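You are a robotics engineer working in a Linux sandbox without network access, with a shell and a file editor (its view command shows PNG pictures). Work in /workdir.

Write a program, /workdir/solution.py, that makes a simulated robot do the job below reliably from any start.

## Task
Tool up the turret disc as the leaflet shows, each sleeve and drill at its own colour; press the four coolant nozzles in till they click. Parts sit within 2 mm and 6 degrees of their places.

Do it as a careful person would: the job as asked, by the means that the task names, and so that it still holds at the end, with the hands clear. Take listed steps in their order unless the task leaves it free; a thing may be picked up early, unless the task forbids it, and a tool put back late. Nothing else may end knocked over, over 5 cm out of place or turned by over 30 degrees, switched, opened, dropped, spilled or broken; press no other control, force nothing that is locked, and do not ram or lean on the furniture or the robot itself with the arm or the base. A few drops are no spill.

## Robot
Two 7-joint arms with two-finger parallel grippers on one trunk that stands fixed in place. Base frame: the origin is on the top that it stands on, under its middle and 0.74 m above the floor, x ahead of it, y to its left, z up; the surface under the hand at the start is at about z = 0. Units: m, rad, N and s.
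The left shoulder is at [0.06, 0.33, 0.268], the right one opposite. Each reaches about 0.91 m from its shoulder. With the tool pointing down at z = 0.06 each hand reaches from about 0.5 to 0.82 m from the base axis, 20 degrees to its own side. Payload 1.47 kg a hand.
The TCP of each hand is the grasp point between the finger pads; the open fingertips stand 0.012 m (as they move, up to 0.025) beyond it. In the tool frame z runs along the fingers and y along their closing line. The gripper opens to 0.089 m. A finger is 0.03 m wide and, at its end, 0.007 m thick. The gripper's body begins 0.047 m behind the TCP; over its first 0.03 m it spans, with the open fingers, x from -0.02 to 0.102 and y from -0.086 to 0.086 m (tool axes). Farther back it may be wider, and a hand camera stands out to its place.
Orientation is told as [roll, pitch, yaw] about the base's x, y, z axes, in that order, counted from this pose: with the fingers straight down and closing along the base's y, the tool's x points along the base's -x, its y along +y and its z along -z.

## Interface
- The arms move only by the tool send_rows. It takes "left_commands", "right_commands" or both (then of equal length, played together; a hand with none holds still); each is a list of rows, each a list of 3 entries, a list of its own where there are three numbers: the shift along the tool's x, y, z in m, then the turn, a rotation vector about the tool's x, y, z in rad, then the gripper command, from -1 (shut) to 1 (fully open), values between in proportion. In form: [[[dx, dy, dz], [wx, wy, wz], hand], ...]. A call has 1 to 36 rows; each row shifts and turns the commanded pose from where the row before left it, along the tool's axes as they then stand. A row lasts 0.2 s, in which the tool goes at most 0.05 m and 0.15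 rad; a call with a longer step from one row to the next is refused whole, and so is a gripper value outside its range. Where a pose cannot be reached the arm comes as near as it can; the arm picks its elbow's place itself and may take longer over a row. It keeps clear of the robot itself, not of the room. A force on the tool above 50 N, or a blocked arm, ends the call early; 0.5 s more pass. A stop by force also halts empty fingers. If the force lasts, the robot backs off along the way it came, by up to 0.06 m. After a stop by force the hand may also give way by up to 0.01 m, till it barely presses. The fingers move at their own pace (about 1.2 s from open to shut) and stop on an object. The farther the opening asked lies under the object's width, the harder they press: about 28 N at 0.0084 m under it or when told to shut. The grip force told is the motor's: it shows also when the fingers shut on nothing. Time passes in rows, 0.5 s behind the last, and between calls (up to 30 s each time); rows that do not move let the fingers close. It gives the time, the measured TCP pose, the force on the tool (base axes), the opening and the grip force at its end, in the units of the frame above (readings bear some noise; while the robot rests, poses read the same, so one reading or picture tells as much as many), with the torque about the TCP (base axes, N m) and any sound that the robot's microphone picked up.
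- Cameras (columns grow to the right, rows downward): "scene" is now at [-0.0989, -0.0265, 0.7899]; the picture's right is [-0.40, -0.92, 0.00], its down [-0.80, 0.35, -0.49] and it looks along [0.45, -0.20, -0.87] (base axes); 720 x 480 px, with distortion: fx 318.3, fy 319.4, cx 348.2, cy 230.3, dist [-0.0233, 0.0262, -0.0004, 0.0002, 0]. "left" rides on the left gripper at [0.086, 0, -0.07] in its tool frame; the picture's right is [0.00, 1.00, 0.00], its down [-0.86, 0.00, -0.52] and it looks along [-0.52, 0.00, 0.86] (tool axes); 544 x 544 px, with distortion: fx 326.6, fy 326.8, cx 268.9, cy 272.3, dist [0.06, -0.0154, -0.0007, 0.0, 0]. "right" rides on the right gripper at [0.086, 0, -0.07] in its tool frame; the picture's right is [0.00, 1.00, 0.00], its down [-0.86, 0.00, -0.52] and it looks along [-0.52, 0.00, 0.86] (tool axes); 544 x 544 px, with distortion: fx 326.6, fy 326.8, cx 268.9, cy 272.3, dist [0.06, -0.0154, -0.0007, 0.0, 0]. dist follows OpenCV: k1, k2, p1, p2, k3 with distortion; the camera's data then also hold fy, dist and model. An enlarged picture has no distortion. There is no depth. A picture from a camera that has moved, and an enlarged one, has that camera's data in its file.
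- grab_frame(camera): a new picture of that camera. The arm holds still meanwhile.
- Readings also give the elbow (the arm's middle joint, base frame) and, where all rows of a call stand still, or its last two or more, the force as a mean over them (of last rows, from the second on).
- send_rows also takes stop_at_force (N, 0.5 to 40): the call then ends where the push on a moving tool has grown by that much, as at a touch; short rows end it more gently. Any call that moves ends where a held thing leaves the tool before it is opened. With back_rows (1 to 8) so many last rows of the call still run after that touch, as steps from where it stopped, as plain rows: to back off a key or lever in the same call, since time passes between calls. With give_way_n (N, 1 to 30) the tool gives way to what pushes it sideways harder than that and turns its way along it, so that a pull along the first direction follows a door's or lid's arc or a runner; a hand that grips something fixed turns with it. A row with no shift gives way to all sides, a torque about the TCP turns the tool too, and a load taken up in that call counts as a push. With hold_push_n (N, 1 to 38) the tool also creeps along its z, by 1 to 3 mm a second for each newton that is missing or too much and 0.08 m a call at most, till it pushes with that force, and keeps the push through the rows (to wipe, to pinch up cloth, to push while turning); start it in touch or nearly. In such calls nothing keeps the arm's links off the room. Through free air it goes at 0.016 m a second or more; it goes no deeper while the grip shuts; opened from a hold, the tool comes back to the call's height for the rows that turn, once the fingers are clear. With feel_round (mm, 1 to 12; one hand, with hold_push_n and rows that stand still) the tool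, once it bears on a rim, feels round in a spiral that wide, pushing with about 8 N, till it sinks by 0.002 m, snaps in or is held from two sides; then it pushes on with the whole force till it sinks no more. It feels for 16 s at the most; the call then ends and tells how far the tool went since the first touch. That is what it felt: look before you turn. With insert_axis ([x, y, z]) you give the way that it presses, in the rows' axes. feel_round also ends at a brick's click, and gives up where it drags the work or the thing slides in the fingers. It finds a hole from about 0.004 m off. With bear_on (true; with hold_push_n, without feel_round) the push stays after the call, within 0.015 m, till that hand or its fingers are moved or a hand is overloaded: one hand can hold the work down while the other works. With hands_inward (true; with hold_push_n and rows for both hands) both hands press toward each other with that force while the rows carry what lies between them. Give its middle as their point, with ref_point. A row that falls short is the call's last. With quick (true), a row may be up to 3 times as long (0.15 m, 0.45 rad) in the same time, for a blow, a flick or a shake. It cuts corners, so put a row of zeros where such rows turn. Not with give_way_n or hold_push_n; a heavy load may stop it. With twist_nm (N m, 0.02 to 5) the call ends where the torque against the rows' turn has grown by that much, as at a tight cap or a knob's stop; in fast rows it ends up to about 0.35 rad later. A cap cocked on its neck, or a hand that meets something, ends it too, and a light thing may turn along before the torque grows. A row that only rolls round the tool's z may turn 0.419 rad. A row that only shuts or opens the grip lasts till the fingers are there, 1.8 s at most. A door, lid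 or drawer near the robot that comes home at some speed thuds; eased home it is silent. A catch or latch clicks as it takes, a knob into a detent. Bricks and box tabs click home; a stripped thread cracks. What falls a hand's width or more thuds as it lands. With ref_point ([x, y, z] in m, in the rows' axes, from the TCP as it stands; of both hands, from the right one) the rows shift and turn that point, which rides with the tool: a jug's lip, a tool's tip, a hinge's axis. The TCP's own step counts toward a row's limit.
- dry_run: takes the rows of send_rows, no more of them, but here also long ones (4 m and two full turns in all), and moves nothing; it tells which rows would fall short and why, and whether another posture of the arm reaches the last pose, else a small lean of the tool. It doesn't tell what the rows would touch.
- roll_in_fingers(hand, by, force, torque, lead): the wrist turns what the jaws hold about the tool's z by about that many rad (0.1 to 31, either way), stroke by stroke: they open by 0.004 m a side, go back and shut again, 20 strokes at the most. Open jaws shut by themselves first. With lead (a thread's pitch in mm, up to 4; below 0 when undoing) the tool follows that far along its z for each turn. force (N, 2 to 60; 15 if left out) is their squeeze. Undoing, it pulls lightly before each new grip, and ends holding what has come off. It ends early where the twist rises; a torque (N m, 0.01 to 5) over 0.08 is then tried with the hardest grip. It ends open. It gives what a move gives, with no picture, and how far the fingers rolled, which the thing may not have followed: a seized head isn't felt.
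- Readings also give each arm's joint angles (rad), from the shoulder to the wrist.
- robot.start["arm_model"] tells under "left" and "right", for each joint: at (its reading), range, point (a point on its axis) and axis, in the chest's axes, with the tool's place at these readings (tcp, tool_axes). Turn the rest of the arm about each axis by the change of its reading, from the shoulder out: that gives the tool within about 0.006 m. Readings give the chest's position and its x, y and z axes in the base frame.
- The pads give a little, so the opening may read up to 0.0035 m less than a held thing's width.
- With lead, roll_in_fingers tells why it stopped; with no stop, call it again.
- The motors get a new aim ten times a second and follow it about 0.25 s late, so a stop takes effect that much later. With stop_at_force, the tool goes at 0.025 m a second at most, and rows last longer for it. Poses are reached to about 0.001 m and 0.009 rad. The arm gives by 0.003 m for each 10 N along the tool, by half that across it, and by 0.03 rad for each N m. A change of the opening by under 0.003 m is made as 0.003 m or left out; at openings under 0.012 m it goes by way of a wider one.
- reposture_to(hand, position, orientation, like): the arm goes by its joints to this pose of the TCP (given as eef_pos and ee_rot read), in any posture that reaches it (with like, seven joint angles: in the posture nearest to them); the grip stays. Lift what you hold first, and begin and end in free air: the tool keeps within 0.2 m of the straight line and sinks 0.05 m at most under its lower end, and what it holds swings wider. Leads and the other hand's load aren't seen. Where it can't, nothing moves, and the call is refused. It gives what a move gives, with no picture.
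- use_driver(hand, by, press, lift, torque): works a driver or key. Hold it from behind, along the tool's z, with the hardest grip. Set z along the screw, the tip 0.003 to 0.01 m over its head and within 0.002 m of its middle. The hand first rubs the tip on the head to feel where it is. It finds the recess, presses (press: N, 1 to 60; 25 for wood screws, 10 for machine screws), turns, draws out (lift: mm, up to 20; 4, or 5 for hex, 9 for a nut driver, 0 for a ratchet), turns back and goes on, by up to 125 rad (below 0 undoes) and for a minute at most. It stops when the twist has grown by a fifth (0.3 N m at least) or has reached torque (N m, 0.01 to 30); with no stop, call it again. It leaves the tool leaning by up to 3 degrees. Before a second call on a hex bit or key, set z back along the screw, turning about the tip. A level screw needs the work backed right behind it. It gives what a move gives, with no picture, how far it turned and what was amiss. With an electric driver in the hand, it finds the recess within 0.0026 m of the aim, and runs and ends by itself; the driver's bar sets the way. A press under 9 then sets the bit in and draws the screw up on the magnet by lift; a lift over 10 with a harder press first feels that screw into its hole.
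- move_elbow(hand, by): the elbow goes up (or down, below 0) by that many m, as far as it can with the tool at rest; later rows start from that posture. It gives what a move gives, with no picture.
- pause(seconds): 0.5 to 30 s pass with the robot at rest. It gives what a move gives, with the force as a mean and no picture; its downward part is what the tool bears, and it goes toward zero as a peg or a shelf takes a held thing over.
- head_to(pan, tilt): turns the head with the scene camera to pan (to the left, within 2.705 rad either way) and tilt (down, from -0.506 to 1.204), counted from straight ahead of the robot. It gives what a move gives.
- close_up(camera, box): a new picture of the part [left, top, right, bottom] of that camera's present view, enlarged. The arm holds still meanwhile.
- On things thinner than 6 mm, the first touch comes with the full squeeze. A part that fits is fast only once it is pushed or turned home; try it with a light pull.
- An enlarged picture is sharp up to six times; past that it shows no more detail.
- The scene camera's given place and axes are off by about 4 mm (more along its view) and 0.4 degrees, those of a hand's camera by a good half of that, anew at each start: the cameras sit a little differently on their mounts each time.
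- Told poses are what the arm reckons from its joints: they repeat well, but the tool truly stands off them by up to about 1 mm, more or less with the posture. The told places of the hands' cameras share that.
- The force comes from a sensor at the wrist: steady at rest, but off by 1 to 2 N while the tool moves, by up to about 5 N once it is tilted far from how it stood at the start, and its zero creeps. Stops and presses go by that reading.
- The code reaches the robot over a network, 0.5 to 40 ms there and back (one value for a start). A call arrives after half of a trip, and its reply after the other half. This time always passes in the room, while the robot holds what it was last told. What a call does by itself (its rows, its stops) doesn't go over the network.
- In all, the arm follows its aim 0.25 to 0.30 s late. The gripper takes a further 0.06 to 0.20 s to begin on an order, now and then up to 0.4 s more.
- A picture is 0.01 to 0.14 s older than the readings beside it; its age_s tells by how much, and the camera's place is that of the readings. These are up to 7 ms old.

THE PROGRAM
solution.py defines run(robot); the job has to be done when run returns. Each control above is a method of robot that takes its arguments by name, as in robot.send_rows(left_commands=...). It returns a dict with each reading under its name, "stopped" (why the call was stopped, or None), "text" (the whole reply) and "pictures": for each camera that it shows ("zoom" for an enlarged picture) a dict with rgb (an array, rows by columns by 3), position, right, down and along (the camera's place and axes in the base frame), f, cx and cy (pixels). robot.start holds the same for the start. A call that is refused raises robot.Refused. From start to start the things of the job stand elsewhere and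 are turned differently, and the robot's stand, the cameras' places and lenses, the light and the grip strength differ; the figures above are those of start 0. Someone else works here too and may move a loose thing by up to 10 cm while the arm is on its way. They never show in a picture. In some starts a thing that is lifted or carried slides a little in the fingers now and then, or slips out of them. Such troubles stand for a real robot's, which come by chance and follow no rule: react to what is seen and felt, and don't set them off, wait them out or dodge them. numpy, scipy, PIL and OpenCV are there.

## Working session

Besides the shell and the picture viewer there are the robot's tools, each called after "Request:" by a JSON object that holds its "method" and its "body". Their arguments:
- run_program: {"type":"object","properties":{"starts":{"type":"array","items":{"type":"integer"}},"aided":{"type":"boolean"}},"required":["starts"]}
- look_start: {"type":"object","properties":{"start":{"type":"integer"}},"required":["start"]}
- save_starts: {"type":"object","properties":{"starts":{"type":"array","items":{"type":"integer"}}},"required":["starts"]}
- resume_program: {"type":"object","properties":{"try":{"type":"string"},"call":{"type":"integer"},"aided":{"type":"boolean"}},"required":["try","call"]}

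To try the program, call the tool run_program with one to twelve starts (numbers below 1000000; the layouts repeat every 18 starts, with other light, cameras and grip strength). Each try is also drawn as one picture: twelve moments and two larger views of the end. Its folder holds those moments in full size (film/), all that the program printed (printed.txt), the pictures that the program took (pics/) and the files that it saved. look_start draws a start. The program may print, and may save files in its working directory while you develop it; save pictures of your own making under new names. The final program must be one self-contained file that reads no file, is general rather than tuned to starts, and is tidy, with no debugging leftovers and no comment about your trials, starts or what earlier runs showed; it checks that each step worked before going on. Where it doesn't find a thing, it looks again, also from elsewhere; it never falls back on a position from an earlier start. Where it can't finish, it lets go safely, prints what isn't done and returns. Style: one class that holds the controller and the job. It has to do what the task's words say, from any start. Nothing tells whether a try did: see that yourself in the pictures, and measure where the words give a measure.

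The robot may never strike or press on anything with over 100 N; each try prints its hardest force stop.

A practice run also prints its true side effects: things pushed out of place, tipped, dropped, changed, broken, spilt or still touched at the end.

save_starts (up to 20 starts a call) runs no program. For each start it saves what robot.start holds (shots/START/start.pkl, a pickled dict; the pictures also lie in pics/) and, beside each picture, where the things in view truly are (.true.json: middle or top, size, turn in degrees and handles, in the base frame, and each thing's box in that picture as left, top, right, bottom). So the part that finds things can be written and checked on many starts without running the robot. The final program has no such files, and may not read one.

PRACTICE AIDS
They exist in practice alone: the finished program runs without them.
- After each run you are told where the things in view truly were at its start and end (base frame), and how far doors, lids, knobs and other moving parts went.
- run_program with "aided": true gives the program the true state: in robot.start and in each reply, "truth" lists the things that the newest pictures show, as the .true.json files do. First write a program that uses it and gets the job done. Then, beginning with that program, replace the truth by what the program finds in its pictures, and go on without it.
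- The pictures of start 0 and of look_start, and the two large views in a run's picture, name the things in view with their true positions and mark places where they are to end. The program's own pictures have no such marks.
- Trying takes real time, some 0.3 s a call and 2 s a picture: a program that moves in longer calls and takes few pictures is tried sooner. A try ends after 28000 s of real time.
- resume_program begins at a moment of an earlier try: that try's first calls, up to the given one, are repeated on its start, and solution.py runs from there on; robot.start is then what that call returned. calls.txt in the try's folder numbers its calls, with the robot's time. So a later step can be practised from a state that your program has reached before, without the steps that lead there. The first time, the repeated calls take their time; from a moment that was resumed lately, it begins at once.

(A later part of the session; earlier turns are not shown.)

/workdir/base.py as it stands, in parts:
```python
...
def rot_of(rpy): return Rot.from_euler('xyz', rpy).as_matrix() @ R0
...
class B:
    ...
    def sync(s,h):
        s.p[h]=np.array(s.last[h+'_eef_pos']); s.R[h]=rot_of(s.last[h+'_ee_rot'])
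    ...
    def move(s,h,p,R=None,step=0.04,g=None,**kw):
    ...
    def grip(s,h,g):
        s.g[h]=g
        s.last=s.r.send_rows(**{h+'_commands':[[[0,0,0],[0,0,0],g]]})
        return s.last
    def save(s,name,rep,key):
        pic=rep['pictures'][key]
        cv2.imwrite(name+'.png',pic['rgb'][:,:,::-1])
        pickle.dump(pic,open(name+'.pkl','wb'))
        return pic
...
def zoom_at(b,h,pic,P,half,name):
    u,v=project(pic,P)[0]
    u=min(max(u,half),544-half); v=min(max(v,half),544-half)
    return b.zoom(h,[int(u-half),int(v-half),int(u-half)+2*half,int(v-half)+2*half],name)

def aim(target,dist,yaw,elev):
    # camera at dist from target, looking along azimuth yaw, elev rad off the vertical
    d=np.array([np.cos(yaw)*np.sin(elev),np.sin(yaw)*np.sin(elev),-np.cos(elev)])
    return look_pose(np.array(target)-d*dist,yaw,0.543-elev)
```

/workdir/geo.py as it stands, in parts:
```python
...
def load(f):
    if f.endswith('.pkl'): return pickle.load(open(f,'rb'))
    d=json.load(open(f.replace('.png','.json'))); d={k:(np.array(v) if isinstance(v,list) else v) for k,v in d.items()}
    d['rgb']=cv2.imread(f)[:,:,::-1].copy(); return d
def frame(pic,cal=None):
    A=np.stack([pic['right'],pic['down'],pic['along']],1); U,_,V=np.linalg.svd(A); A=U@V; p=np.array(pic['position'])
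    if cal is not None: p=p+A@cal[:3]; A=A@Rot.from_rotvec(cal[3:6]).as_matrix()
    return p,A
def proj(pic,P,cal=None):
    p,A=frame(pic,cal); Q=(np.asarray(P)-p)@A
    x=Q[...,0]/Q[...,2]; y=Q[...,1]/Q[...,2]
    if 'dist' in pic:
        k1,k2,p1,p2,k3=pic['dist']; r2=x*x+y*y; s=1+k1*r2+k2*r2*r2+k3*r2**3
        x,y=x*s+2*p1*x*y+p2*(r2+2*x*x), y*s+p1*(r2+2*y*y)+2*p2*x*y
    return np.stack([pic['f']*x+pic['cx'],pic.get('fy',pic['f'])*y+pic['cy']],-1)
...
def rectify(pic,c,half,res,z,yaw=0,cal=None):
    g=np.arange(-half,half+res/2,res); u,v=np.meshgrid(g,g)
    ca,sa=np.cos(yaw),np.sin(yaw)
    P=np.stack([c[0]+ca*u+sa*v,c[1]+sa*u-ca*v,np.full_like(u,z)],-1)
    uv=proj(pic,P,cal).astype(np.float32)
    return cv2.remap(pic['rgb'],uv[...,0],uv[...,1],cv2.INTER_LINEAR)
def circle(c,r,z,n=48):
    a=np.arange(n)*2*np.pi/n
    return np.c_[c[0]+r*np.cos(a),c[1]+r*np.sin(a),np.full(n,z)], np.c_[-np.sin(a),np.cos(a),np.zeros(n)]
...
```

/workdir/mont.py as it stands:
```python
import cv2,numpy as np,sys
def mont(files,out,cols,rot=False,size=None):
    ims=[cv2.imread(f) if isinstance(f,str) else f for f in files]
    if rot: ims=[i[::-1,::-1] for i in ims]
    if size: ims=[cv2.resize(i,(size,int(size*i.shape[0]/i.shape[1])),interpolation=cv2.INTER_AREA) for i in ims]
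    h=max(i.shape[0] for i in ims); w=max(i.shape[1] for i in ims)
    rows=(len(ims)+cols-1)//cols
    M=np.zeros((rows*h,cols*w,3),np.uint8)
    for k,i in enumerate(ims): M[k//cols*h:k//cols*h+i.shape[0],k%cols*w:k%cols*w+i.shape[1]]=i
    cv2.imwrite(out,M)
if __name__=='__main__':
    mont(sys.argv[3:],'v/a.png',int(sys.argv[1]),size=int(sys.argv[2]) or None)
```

View /workdir/v/a.png

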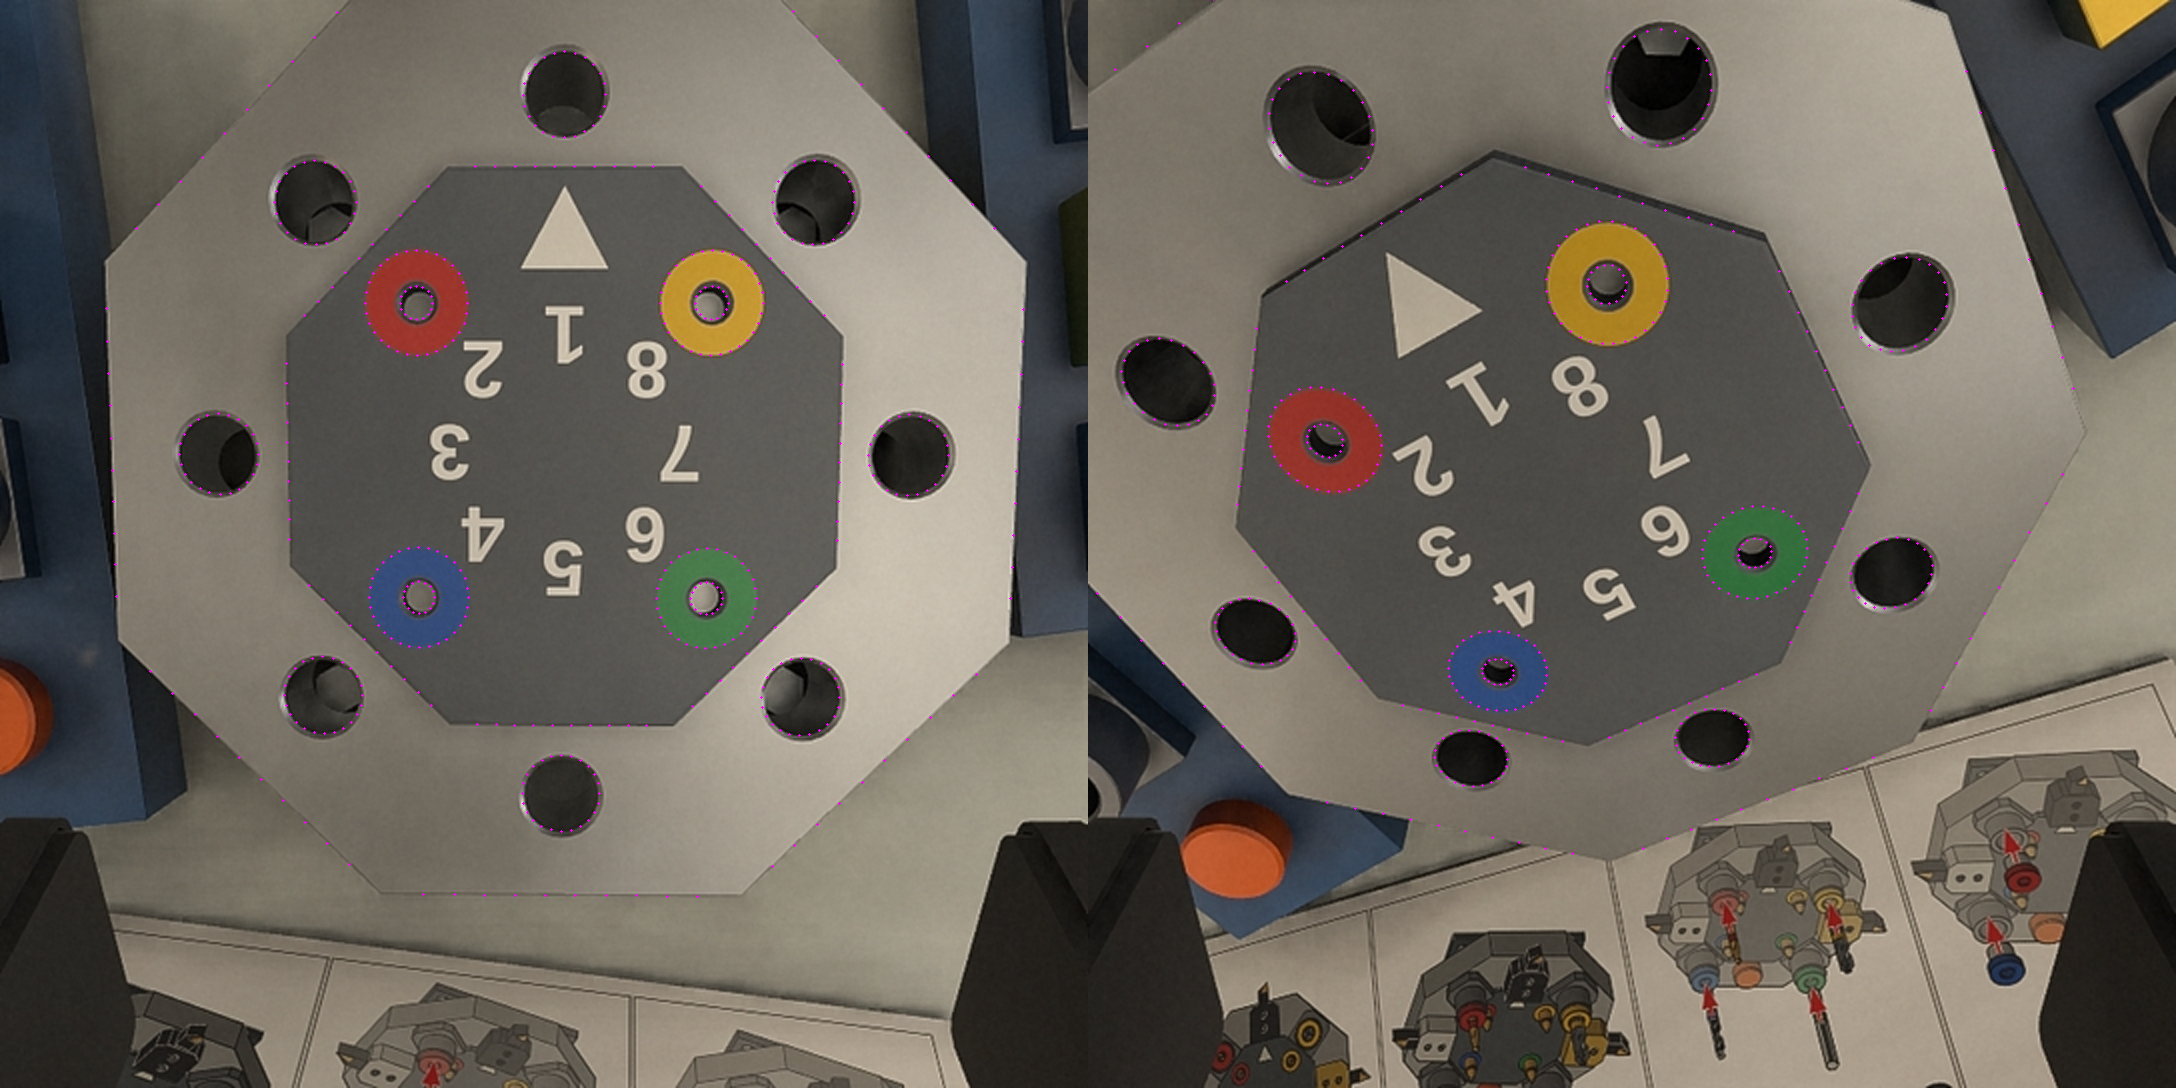

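```bash
cd /workdir; cat >> base.py <<'EOF'
SH={'left':np.array([0.06,0.33]),'right':np.array([0.06,-0.33])}
def polar(b,h):
    d=b.p[h][:2]-SH[h]; az=np.arctan2(d[1],d[0]); y=b.R[h][:,1]; yaw=np.arctan2(-y[0],y[1])
    pitch=np.arctan2(b.R[h][2,0],-b.R[h][2,2])
    rho=(yaw-az)%(2*np.pi); j7=b.last[h+'_joint angles'][6]; est=np.pi-j7 if h=='right' else np.pi+j7
    rho+=2*np.pi*np.round((est-rho)/(2*np.pi))
    return np.array([az,np.hypot(*d),b.p[h][2],rho,pitch])
def from_polar(h,q):
    return np.r_[SH[h]+q[1]*np.array([np.cos(q[0]),np.sin(q[0])]),q[2]], Rot.from_euler('z',q[0]+q[3]).as_matrix()@rot_of([0,q[4],0])
def prows(b,h,qs,still=2):
    q0=polar(b,h); p0,Ra=b.p[h],b.R[h]; rows=[]
    for q in qs:
        q=np.array(q,float); d=np.abs(q-q0)
        n=int(max(1,np.ceil(np.linalg.norm([d[0]*max(q[1],q0[1]),d[1],d[2]])/0.04),np.ceil((abs((q-q0)[0]+(q-q0)[3])+d[4])/0.13)))
        for i in range(1,n+1):
            p,R=from_polar(h,q0+(q-q0)*i/n)
            rows.append([(Ra.T@(p-p0)).tolist(),Rot.from_matrix(Ra.T@R).as_rotvec().tolist(),b.g[h]]); p0,Ra=p,R
        q0=q
    return rows+[[[0,0,0],[0,0,0],b.g[h]]]*still,p0,Ra
def pmove(b,h,*qs):
    rows,p,R=prows(b,h,qs)
    for i in range(0,len(rows),36):
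        b.last=b.r.send_rows(**{h+'_commands':rows[i:i+36]})
        if b.last['stopped'] or 'out of reach' in b.last['text']:
            print('SHORT',qs,b.last['stopped'],[l for l in b.last['text'].split('\n') if 'reach' in l]); b.sync(h); return
    b.p[h],b.R[h]=p,R
def q_of(h,x,y,z,rho,pitch=0):
    d=np.array([x,y])-SH[h]; return [np.arctan2(d[1],d[0]),np.hypot(*d),z,rho,pitch]
EOF
cat base.py > solution.py; cat >> solution.py <<'EOF'
def run(robot):
    b=B(robot); T={}
    def shot(h,name):
        r=robot.grab_frame(camera=h); pic=b.save(name,r,h)
        for t in r['truth']: T[(t['name'],tuple(t['centre']))]=t
        return pic
    for h in ('right','left'):
        q=polar(b,h); q[2]=max(q[2],0.36); q[1]=min(q[1],0.55); pmove(b,h,q)
    h='left'
    pmove(b,h,[-0.6,0.42,0.46,1.57,0.2]); shot(h,'L0')
    pmove(b,h,[0.9,0.35,0.40,1.57,0.0])
    h='right'
    for k,az in enumerate((-0.9,0.0,0.9)):
        pmove(b,h,[az,0.42,0.46,1.57,0.2]); shot(h,f'R{k}')
    pmove(b,h,[0.3,0.36,0.40,0.4,0.0]); pic=shot(h,'R3')
    lf=[t for t in T.values() if t['name']=='leaflet']
    if lf: zoom_at(b,h,pic,np.array(lf[0]['centre']),130,'leaf')
    json.dump(list(T.values()),open('truth.json','w'))
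EOF
```

```text
(no output)
```

Request:
{"method": "run_program", "body": {"starts": [1,2], "aided": true}}

```text
start 1: the program ran to its end; ended at 31 s after 15 calls; force stops 0; side effects: none; picture: runs/006_start1/film.png
truly, at the start (base frame, m): black roughing holder middle [0.435, -0.278, 0.035], turned -47.0 degrees; gold threading holder middle [0.248, 0.052, 0.035], turned 122.0 degrees; orange blanking stopper middle [0.515, -0.182, 0.036], turned -47.0 degrees; boring holder middle [0.203, 0.007, 0.041], turned 122.0 degrees; boring holder middle [0.308, 0.073, 0.041], turned 122.0 degrees; boring holder middle [0.381, -0.311, 0.041], turned -47.0 degrees; boring holder middle [0.472, -0.227, 0.041], turned -47.0 degrees; green reducing sleeve middle [0.646, -0.304, 0.023], turned -36.0 degrees; machine reamer middle [0.02, 0.114, 0.063], turned -47.0 degrees; red reducing sleeve middle [0.679, -0.259, 0.023], turned -36.0 degrees; yellow reducing sleeve middle [0.712, -0.214, 0.023], turned -36.0 degrees; core drill middle [0.103, 0.19, 0.054], turned -47.0 degrees; blue reducing sleeve middle [0.613, -0.349, 0.023], turned -36.0 degrees; stub drill middle [0.144, 0.228, 0.059], turned -47.0 degrees; coolant nozzle middle [0.653, -0.379, 0.038], turned -36.0 degrees; coolant nozzle middle [0.686, -0.334, 0.038], turned -36.0 degrees
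truly, at the end (base frame, m): black roughing holder middle [0.435, -0.278, 0.035], turned -47.0 degrees; silver finishing holder middle [0.142, -0.012, 0.035], turned 122.0 degrees; gold threading holder middle [0.248, 0.052, 0.035], turned 122.0 degrees; orange blanking stopper middle [0.515, -0.182, 0.036], turned -47.0 degrees; boring holder middle [0.203, 0.007, 0.041], turned 122.0 degrees; boring holder middle [0.308, 0.073, 0.041], turned 122.0 degrees; boring holder middle [0.381, -0.311, 0.041], turned -47.0 degrees; boring holder middle [0.472, -0.227, 0.041], turned -47.0 degrees; green reducing sleeve middle [0.646, -0.304, 0.023], turned -36.0 degrees; machine reamer middle [0.02, 0.114, 0.063], turned -47.0 degrees; red reducing sleeve middle [0.679, -0.259, 0.023], turned -36.0 degrees; spotting drill middle [0.062, 0.152, 0.049], turned -47.0 degrees; yellow reducing sleeve middle [0.712, -0.214, 0.023], turned -36.0 degrees; core drill middle [0.103, 0.19, 0.054], turned -47.0 degrees; blue reducing sleeve middle [0.613, -0.349, 0.023], turned -36.0 degrees; stub drill middle [0.144, 0.228, 0.059], turned -47.0 degrees

start 2: the program ran to its end; ended at 23 s after 14 calls; force stops 0; side effects: none; picture: runs/006_start2/film.png
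truly, at the start (base frame, m): black roughing holder middle [0.241, -0.395, 0.035], turned -115.0 degrees; silver finishing holder middle [0.162, 0.049, 0.035], turned 83.0 degrees; gold threading holder middle [0.285, 0.033, 0.035], turned 83.0 degrees; orange blanking stopper middle [0.359, -0.434, 0.036], turned -115.0 degrees; boring holder middle [0.222, 0.025, 0.041], turned 83.0 degrees; boring holder middle [0.345, 0.011, 0.041], turned 83.0 degrees; boring holder middle [0.19, -0.356, 0.041], turned -115.0 degrees; boring holder middle [0.302, -0.41, 0.041], turned -115.0 degrees; green reducing sleeve middle [0.377, -0.597, 0.023], turned -92.0 degrees; machine reamer middle [0.388, 0.139, 0.063], turned -90.0 degrees; red reducing sleeve middle [0.433, -0.599, 0.023], turned -92.0 degrees; spotting drill middle [0.444, 0.139, 0.049], turned -90.0 degrees; yellow reducing sleeve middle [0.489, -0.6, 0.023], turned -92.0 degrees; core drill middle [0.5, 0.139, 0.054], turned -90.0 degrees; blue reducing sleeve middle [0.321, -0.596, 0.023], turned -92.0 degrees; stub drill middle [0.556, 0.139, 0.059], turned -90.0 degrees
truly, at the end (base frame, m): silver finishing holder middle [0.162, 0.049, 0.035], turned 83.0 degrees; gold threading holder middle [0.285, 0.033, 0.035], turned 83.0 degrees; orange blanking stopper middle [0.359, -0.434, 0.036], turned -115.0 degrees; boring holder middle [0.222, 0.025, 0.041], turned 83.0 degrees; boring holder middle [0.345, 0.011, 0.041], turned 83.0 degrees; boring holder middle [0.302, -0.41, 0.041], turned -115.0 degrees; green reducing sleeve middle [0.377, -0.597, 0.023], turned -92.0 degrees; machine reamer middle [0.388, 0.139, 0.063], turned -90.0 degrees; red reducing sleeve middle [0.433, -0.599, 0.023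], turned -92.0 degrees; spotting drill middle [0.444, 0.139, 0.049], turned -90.0 degrees; yellow reducing sleeve middle [0.489, -0.6, 0.023], turned -92.0 degrees; core drill middle [0.5, 0.139, 0.054], turned -90.0 degrees; blue reducing sleeve middle [0.321, -0.596, 0.023], turned -92.0 degrees; stub drill middle [0.556, 0.139, 0.059], turned -90.0 degrees; coolant nozzle middle [0.376, -0.647, 0.038], turned -92.0 degrees; coolant nozzle middle [0.432, -0.649, 0.038], turned -92.0 degrees
```

```bash
cd /workdir; python3 -c "
from mont import *
mont([f'runs/006_start{s}/{i}.png' for s in (1,2) for i in ('L0','R0','R1','R2','R3')],'v/a.png',5,size=400)
import json
for s in (1,2):
  for t in json.load(open(f'runs/006_start{s}/truth.json')):
    if s==1 or 'hold' not in t['name']: print(t['name'],t['centre'],t['size'],t['yaw'],t.get('foot_top_z'))
"; cat runs/006*/printed.txt; cat runs/006_start1/calls.txt | tr '\n' ';'
```

```text
black roughing holder [0.435, -0.278, 0.035] [0.072, 0.046, 0.058] -47.0 [0.006, 0.064]
silver finishing holder [0.142, -0.012, 0.035] [0.08, 0.046, 0.058] 122.0 [0.006, 0.064]
gold threading holder [0.248, 0.052, 0.035] [0.076, 0.046, 0.058] 122.0 [0.006, 0.064]
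orange blanking stopper [0.515, -0.182, 0.036] [0.034, 0.034, 0.036] -47.0 [0.018, 0.054]
boring holder [0.203, 0.007, 0.041] [0.046, 0.046, 0.07] 122.0 [0.006, 0.076]
boring holder [0.308, 0.073, 0.041] [0.046, 0.046, 0.07] 122.0 [0.006, 0.076]
boring holder [0.381, -0.311, 0.041] [0.046, 0.046, 0.07] -47.0 [0.006, 0.076]
boring holder [0.472, -0.227, 0.041] [0.046, 0.046, 0.07] -47.0 [0.006, 0.076]
green reducing sleeve [0.646, -0.304, 0.023] [0.034, 0.034, 0.031] -36.0 [0.007, 0.038]
machine reamer [0.02, 0.114, 0.063] [0.014, 0.014, 0.11] -47.0 [0.008, 0.118]
red reducing sleeve [0.679, -0.259, 0.023] [0.034, 0.034, 0.031] -36.0 [0.007, 0.038]
spotting drill [0.062, 0.152, 0.049] [0.01, 0.01, 0.082] -47.0 [0.008, 0.09]
yellow reducing sleeve [0.712, -0.214, 0.023] [0.034, 0.034, 0.031] -36.0 [0.007, 0.038]
core drill [0.103, 0.19, 0.054] [0.016, 0.016, 0.092] -47.0 [0.008, 0.1]
blue reducing sleeve [0.613, -0.349, 0.023] [0.034, 0.034, 0.031] -36.0 [0.007, 0.038]
stub drill [0.144, 0.228, 0.059] [0.012, 0.012, 0.102] -47.0 [0.008, 0.11]
leaflet [0.522, 0.095, 0.133] [0.42, 0.193, 0.265] -43.0 [0.0, 0.265]
left holder carrier [0.231, 0.021, 0.02] [0.08, 0.26, 0.04] -58.0 [0.0, 0.04]
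orange blanking stopper [0.359, -0.434, 0.036] [0.034, 0.034, 0.036] -115.0 [0.018, 0.054]
green reducing sleeve [0.377, -0.597, 0.023] [0.034, 0.034, 0.031] -92.0 [0.007, 0.038]
machine reamer [0.388, 0.139, 0.063] [0.014, 0.014, 0.11] -90.0 [0.008, 0.118]
red reducing sleeve [0.433, -0.599, 0.023] [0.034, 0.034, 0.031] -92.0 [0.007, 0.038]
spotting drill [0.444, 0.139, 0.049] [0.01, 0.01, 0.082] -90.0 [0.008, 0.09]
yellow reducing sleeve [0.489, -0.6, 0.023] [0.034, 0.034, 0.031] -92.0 [0.007, 0.038]
core drill [0.5, 0.139, 0.054] [0.016, 0.016, 0.092] -90.0 [0.008, 0.1]
blue reducing sleeve [0.321, -0.596, 0.023] [0.034, 0.034, 0.031] -92.0 [0.007, 0.038]
stub drill [0.556, 0.139, 0.059] [0.012, 0.012, 0.102] -90.0 [0.008, 0.11]
coolant nozzle [0.488, -0.65, 0.038] [0.015, 0.015, 0.033] -92.0 [0.021, 0.054]
leaflet [0.573, -0.209, 0.133] [0.42, 0.193, 0.265] -94.0 [0.0, 0.265]
1 1.8 s send_rows;2 2.9 s send_rows;3 5.7 s send_rows;4 5.7 s grab_frame;5 9.9 s send_rows;6 17.7 s send_rows;7 20.4 s send_rows;8 20.4 s grab_frame;9 23.4 s send_rows;10 23.4 s grab_frame;11 26.4 s send_rows;12 26.4 s grab_frame;13 30.6 s send_rows;14 30.6 s grab_frame;15 30.7 s close_up;
```

View /workdir/v/a.png

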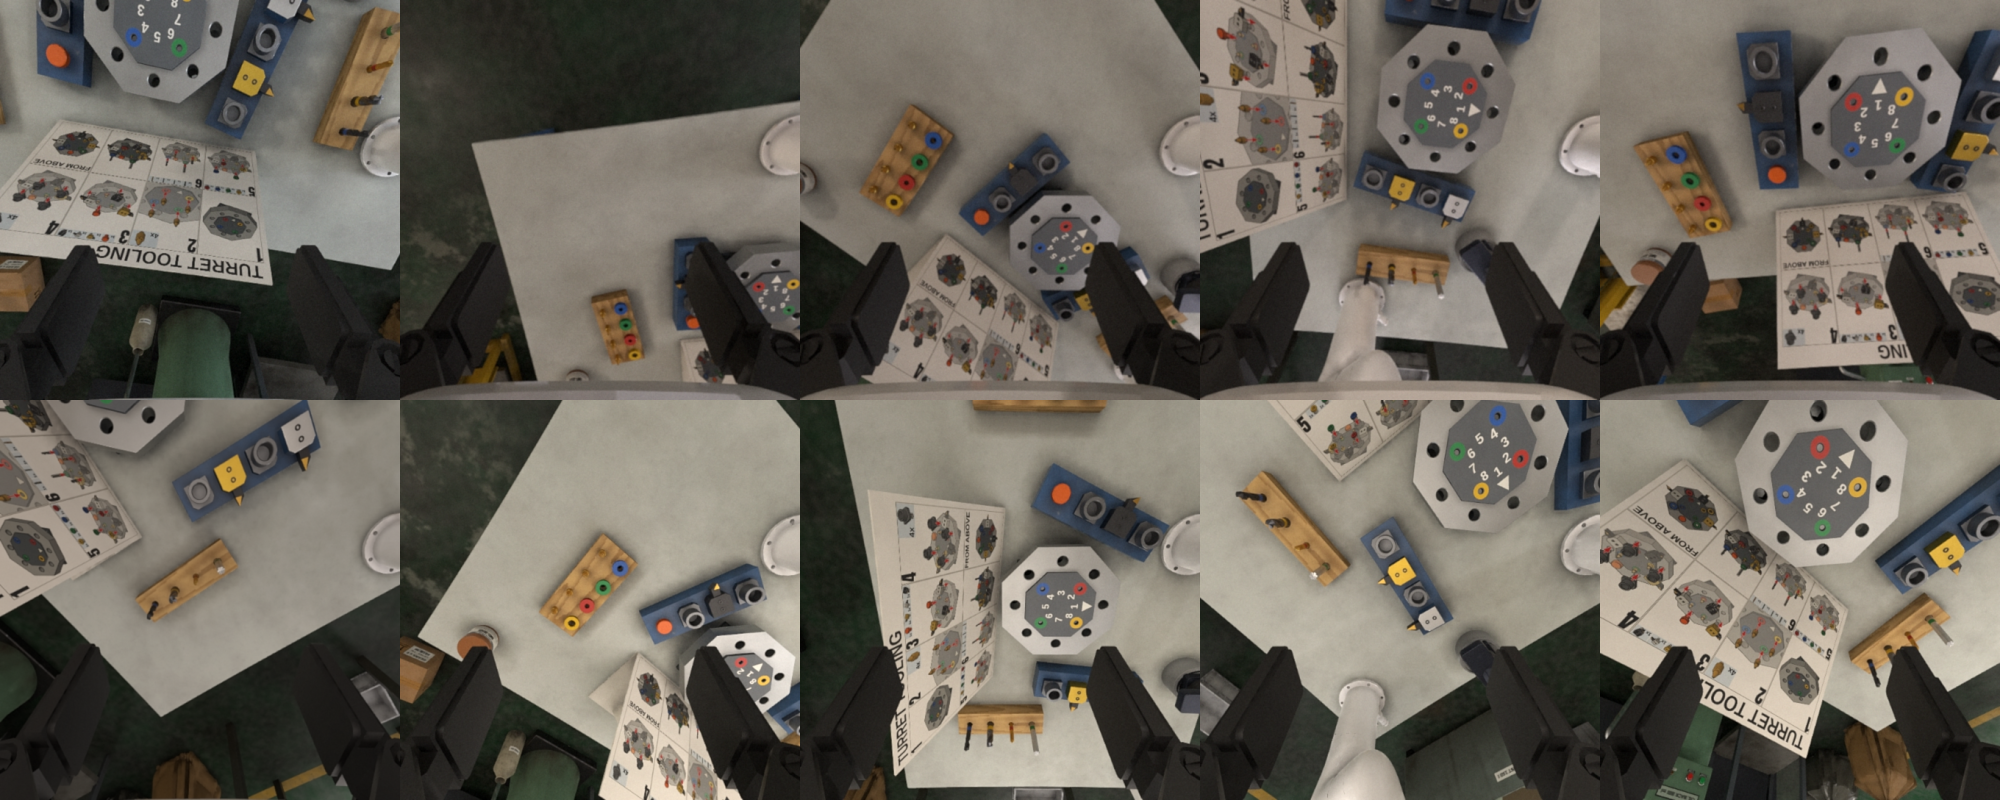

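```bash
cd /workdir; cat base.py > solution.py; cat >> solution.py <<'EOF'
def dry(b,h,qs):
    q0=polar(b,h); p0,Ra=b.p[h],b.R[h]; rows=[]
    for q in qs:
        q=np.array(q,float); d=np.abs(q-q0)
        n=int(max(1,np.ceil(np.linalg.norm([d[0]*max(q[1],q0[1]),d[1],d[2]])/0.12),np.ceil((abs((q-q0)[0]+(q-q0)[3])+d[4])/0.5)))
        for i in range(1,n+1):
            p,R=from_polar(h,q0+(q-q0)*i/n)
            rows.append([(Ra.T@(p-p0)).tolist(),Rot.from_matrix(Ra.T@R).as_rotvec().tolist(),b.g[h]]); p0,Ra=p,R
        q0=q
    return b.r.dry_run(**{h+'_commands':rows})
def run(robot):
    b=B(robot)
    f=open('log.txt','w')
    for h in ('right','left'):
        q=polar(b,h); q[2]=max(q[2],0.36); q[1]=min(q[1],0.55); pmove(b,h,q)
    pmove(b,'left',[0.9,0.35,0.40,1.57,0.0])
    h='right'
    pmove(b,h,[0,0.33,0.3,3.14,0])
    first=True
    for rho in (0.4,1.57,2.3,3.14):
      for pitch in (0,0.3,-0.3,0.6):
        out=[]
        for r in (0.12,0.14,0.16,0.18,0.20,0.22,0.25):
            rep=dry(b,h,[[0,0.33,0.2,rho,pitch],[0,r,0.14,rho,pitch],[0,r,0.065,rho,pitch]])
            if first: print({k:v for k,v in rep.items()},file=f); first=False
            out.append(rep['text'][:0]+('ok' if 'short' not in rep['text'] else 'X'))
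            print(rho,pitch,r,rep['text'],file=open('full.txt','a'))
        print(rho,pitch,out,file=f)
    # look at the right gripper with the left camera
    b.move('right',[0.30,-0.12,0.30],rot_of([0,0,1.57+1.57]))
    pmove(b,'left',q_of('left',0.3,0.2,0.36,2.0))
    p,R=aim([0.30,-0.12,0.33],0.33,-1.57+6.283,1.35)
    pmove(b,'left',q_of('left',0.3,0.2,0.36,5.2)); b.move('left',p,R)
    for k,yaw in enumerate((3.14,1.57)):
        b.move('right',[0.30,-0.12,0.30],rot_of([0,0,yaw]))
        for j,g in enumerate((1,0.2,-0.4,-1) if k else (1,-1)):
            b.grip('right',g); robot.pause(seconds=0.5); b.shot('left',f'g{k}{j}'); b.shot('right',f'f{k}{j}')
            print(k,j,b.last['right_eef_pos'],b.last['right_ee_rot'],b.last['right_gripper_width'],b.last['right_finger_force'],file=f)
    f.close()
EOF
```

```text
(no output)
```

Request:
{"method": "run_program", "body": {"starts": [0]}}

```text
start 0: the program ran to its end; ended at 50 s after 146 calls; force stops 0; side effects: none; picture: runs/007_start0/film.png
truly, at the start (base frame, m): black roughing holder middle [0.303, -0.418, 0.035], turned -84.0 degrees; silver finishing holder middle [0.172, -0.054, 0.035], turned 97.0 degrees; gold threading holder middle [0.295, -0.039, 0.035], turned 97.0 degrees; orange blanking stopper middle [0.425, -0.388, 0.036], turned -84.0 degrees; boring holder middle [0.236, -0.062, 0.041], turned 97.0 degrees; boring holder middle [0.359, -0.046, 0.041], turned 97.0 degrees; boring holder middle [0.24, -0.412, 0.041], turned -84.0 degrees; boring holder middle [0.363, -0.398, 0.041], turned -84.0 degrees; green reducing sleeve middle [0.204, -0.543, 0.023], turned -87.0 degrees; machine reamer middle [0.224, 0.071, 0.063], turned -73.0 degrees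; red reducing sleeve middle [0.26, -0.54, 0.023], turned -87.0 degrees; spotting drill middle [0.277, 0.088, 0.049], turned -73.0 degrees; yellow reducing sleeve middle [0.316, -0.536, 0.023], turned -87.0 degrees; core drill middle [0.331, 0.104, 0.054], turned -73.0 degrees; blue reducing sleeve middle [0.148, -0.546, 0.023], turned -87.0 degrees; stub drill middle [0.384, 0.121, 0.059], turned -73.0 degrees
truly, at the end (base frame, m): black roughing holder middle [0.303, -0.418, 0.035], turned -84.0 degrees; silver finishing holder middle [0.172, -0.054, 0.035], turned 97.0 degrees; gold threading holder middle [0.295, -0.039, 0.035], turned 97.0 degrees; orange blanking stopper middle [0.425, -0.388, 0.036], turned -84.0 degrees; boring holder middle [0.236, -0.062, 0.041], turned 97.0 degrees; boring holder middle [0.359, -0.046, 0.041], turned 97.0 degrees; boring holder middle [0.24, -0.412, 0.041], turned -84.0 degrees; boring holder middle [0.363, -0.398, 0.041], turned -84.0 degrees; green reducing sleeve middle [0.204, -0.543, 0.023], turned -87.0 degrees; machine reamer middle [0.224, 0.071, 0.063], turned -73.0 degrees; red reducing sleeve middle [0.26, -0.54, 0.023], turned -87.0 degrees; spotting drill middle [0.277, 0.088, 0.049], turned -73.0 degrees; yellow reducing sleeve middle [0.316, -0.536, 0.023], turned -87.0 degrees; core drill middle [0.331, 0.104, 0.054], turned -73.0 degrees; blue reducing sleeve middle [0.148, -0.546, 0.023], turned -87.0 degrees; stub drill middle [0.384, 0.121, 0.059], turned -73.0 degrees
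```

```bash
cd /workdir/runs/007_start0; cat printed.txt; cat log.txt | cut -c1-700; sed -n '1,14p' full.txt | cut -c1-400; cd /workdir; python3 mont.py 3 0 runs/007_start0/g{00,01,10,11,12,13}.png
```

```text
{'stopped': None, 'text': "right hand would fall short: row 8, 9 (row 8: the arm would meet the robot's body; short by 0.035 m and 0.0 rad; no clear posture reaches the last pose from here; it does with the tool turned by [0.192, 0.489, 0.0] rad about the base axes)", 'right hand would fall short': "row 8, 9 (row 8: the arm would meet the robot's body; short by 0.035 m and 0.0 rad; no clear posture reaches the last pose from here; it does with the tool turned by [0.192, 0.489, 0.0] rad about the base axes)", 'pictures': {}}
0.4 0 ['X', 'X', 'X', 'X', 'ok', 'ok', 'ok']
0.4 0.3 ['X', 'X', 'ok', 'ok', 'ok', 'ok', 'ok']
0.4 -0.3 ['X', 'X', 'X', 'X', 'X', 'X', 'X']
0.4 0.6 ['ok', 'ok', 'ok', 'ok', 'ok', 'ok', 'ok']
1.57 0 ['X', 'X', 'ok', 'ok', 'ok', 'ok', 'ok']
1.57 0.3 ['X', 'X', 'ok', 'ok', 'ok', 'ok', 'ok']
1.57 -0.3 ['X', 'X', 'ok', 'ok', 'ok', 'ok', 'ok']
1.57 0.6 ['X', 'X', 'ok', 'ok', 'ok', 'ok', 'ok']
2.3 0 ['X', 'X', 'ok', 'ok', 'ok', 'ok', 'ok']
2.3 0.3 ['X', 'X', 'X', 'X', 'X', 'ok', 'ok']
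2.3 -0.3 ['X', 'ok', 'ok', 'ok', 'ok', 'ok', 'ok']
2.3 0.6 ['X', 'X', 'X', 'X', 'X', 'X', 'ok']
3.14 0 ['X', 'X', 'ok', 'ok', 'ok', 'ok', 'ok']
3.14 0.3 ['X', 'X', 'X', 'X', 'X', 'X', 'ok']
3.14 -0.3 ['ok', 'ok', 'ok', 'ok', 'ok', 'ok', 'ok']
3.14 0.6 ['X', 'X', 'X', 'X', 'X', 'X', 'X']
0 0 [0.2997, -0.1201, 0.2996] [0.002, 0.002, 3.139] 0.0889 0.1
0 1 [0.2993, -0.12, 0.2995] [0.002, 0.002, 3.139] 0.0 19.7
1 0 [0.2992, -0.12, 0.2996] [0.005, 0.002, 1.568] 0.0889 0.0
1 1 [0.2992, -0.12, 0.2996] [0.006, 0.002, 1.567] 0.0536 0.1
1 2 [0.2992, -0.12, 0.2996] [0.006, 0.002, 1.567] 0.0269 0.0
1 3 [0.2992, -0.12, 0.2996] [0.006, 0.002, 1.567] 0.0 23.4
0.4 0 0.12 right hand would fall short: row 8, 9 (row 8: the arm would meet the robot's body; short by 0.035 m and 0.0 rad; no clear posture reaches the last pose from here; it does with the tool turned by [0.192, 0.489, 0.0] rad about the base axes)
0.4 0 0.14 right hand would fall short: row 8, 9 (row 8: the arm would meet the robot's body; short by 0.016 m and 0.0 rad; no clear posture reaches the last pose from here; it does with the tool turned by [-0.209, 0.489, 0.0] rad about the base axes)
0.4 0 0.16 right hand would fall short: row 9 (row 9: the arm would meet the robot's body; short by 0.075 m and 0.0 rad; no clear posture reaches the last pose from here; it does with the tool turned by [-0.105, 0.244, 0.0] rad about the base axes)
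0.4 0 0.18 right hand would fall short: row 9 (row 9: joint 4, 7 at its end (1 is at the shoulder); short by 0.029 m and 0.0 rad; another posture of the arm reaches the last pose)
0.4 0 0.2 every row is in reach
0.4 0 0.22 every row is in reach
0.4 0 0.25 every row is in reach
0.4 0.3 0.12 right hand would fall short: row 9, 10 (row 9: the arm would meet the robot's body; short by 0.03 m and 0.0 rad; no clear posture reaches the last pose from here; it does with the tool turned by [-0.105, 0.244, 0.0] rad about the base axes)
0.4 0.3 0.14 right hand would fall short: row 10 (row 10: the arm would meet the robot's body; short by 0.038 m and 0.0 rad; no clear posture reaches the last pose from here; it does with the tool turned by [-0.227, 0.105, 0.052] rad about the base axes)
0.4 0.3 0.16 every row is in reach
0.4 0.3 0.18 every row is in reach
0.4 0.3 0.2 every row is in reach
0.4 0.3 0.22 every row is in reach
0.4 0.3 0.25 every row is in reach
```

View /workdir/v/a.png

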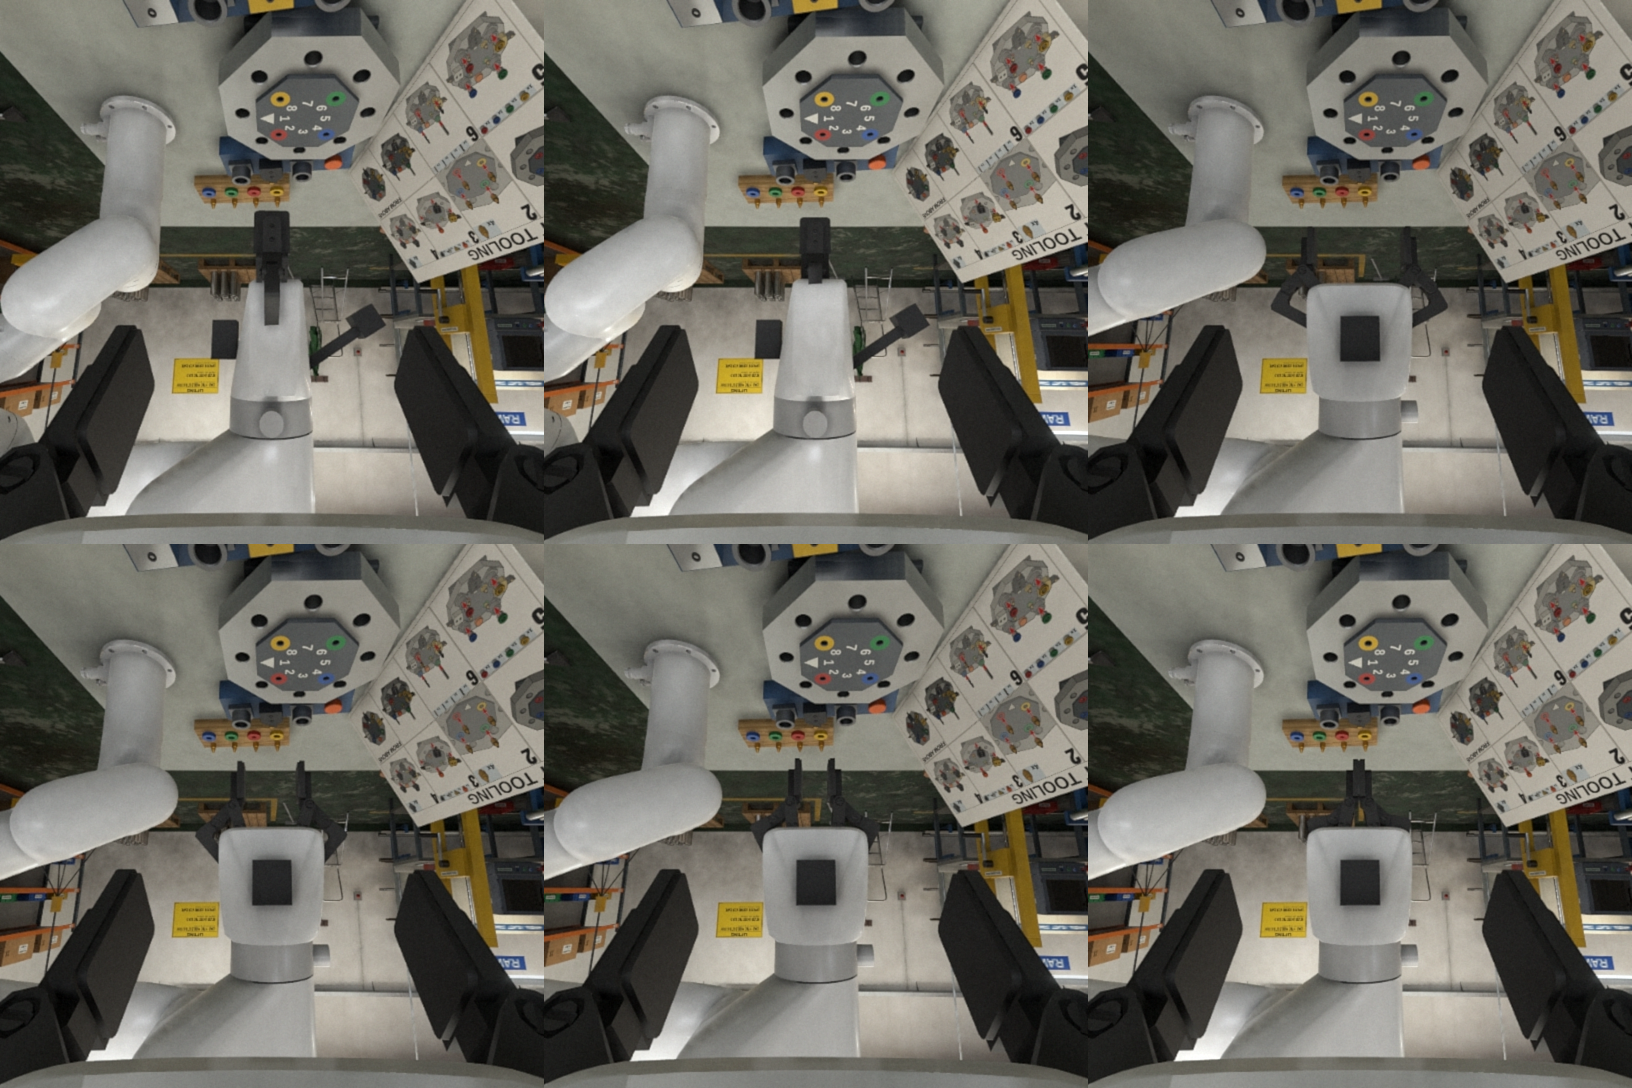

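```bash
cd /workdir; cat > m_grip.py <<'EOF'
from geo import *
from mont import mont
ims=[]
for n in ('00','10','11','12','13'):
    pic=load(f'runs/007_start0/g{n}.pkl')
    res=0.0005
    u,v=np.meshgrid(np.arange(-0.11,0.11,res),np.arange(0.20,-0.035,-res))
    P=np.stack([0.2993+u,np.full_like(u,-0.12),0.2996+v],-1)
    uv=proj(pic,P).astype(np.float32); im=cv2.remap(pic['rgb'][:,:,::-1],uv[...,0],uv[...,1],cv2.INTER_CUBIC)
    im=np.clip((im/255.)**0.6*255,0,255).astype(np.uint8)
    for a in np.arange(-0.1,0.11,0.01):
        for b in np.arange(-0.03,0.2,0.01):
            cv2.circle(im,(int(round((a+0.11)/res)),int(round((0.2-b)/res))),2 if abs(a)<1e-6 or abs(b)<1e-6 else 1,(0,0,255),-1)
    ims.append(im)
mont(ims,'v/a.png',5)
EOF
python3 m_grip.py
```

```text
(no output)
```

View /workdir/v/a.png

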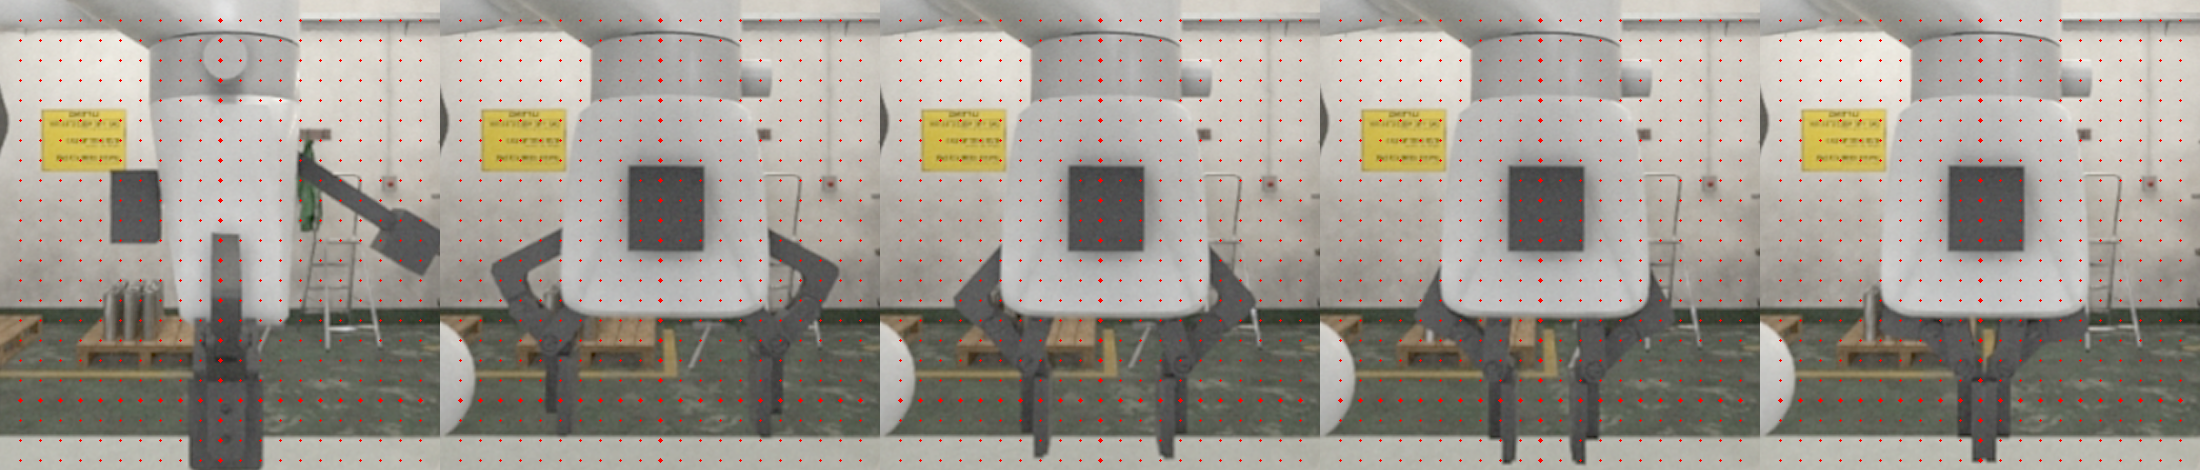

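```bash
cd /workdir; cat > m_parts.py <<'EOF'
from geo import *
from mont import mont
R='runs/005_start0/'; cal=np.load('cal0.npy')
def grid(im,half,res,step=0.005):
    im=np.clip((im[:,:,::-1]/255.)**0.7*255,0,255).astype(np.uint8).copy()
    n=int(half/step)
    for i in range(-n,n+1):
        for j in range(-n,n+1):
            cv2.circle(im,(int(round((i*step+half)/res)),int(round((j*step+half)/res))),2 if i==0 or j==0 else 1,(0,0,255),-1)
    return im
def side(pic,c,half,res,zc):
    p,A=frame(pic,cal); d=np.array(c)-p[:2]; d/=np.linalg.norm(d); e=np.array([d[1],-d[0]])
    u,v=np.meshgrid(np.arange(-half,half+res/2,res),np.arange(half,-half-res/2,-res))
    P=np.stack([c[0]+e[0]*u,c[1]+e[1]*u,zc+v],-1); uv=proj(pic,P,cal).astype(np.float32)
    return cv2.remap(pic['rgb'],uv[...,0],uv[...,1],cv2.INTER_CUBIC)
if __name__=='__main__':
    L=lambda n:load(R+n+'.pkl')
    ims=[]
    yaw=np.radians(97); lc=np.array([0.267,-0.061]); u=np.array([np.cos(np.radians(7)),np.sin(np.radians(7))])
    for s,z in ((-0.031,0.076),(-0.031,0.052),(0.031,0.064),(-0.093,0.064)):
        ims.append(grid(rectify(L('uz0'),lc+s*u,0.04,0.00016,z,yaw,cal),0.04,0.00016))
    ims.append(grid(side(L('sz3'),(0.2066,-0.593),0.025,0.0001,0.04),0.025,0.0001))
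    ims.append(grid(side(L('wz2'),(0.331,0.104),0.05,0.0002,0.07),0.05,0.0002))
    ims.append(grid(side(L('wz2'),(0.224,0.071),0.05,0.0002,0.07),0.05,0.0002))
    ims.append(grid(rectify(L('sz0'),(0.204,-0.543),0.025,0.0001,0.038,0,cal),0.025,0.0001))
    mont(ims,'v/a.png',4)
EOF
python3 m_parts.py
```

```text
(no output)
```

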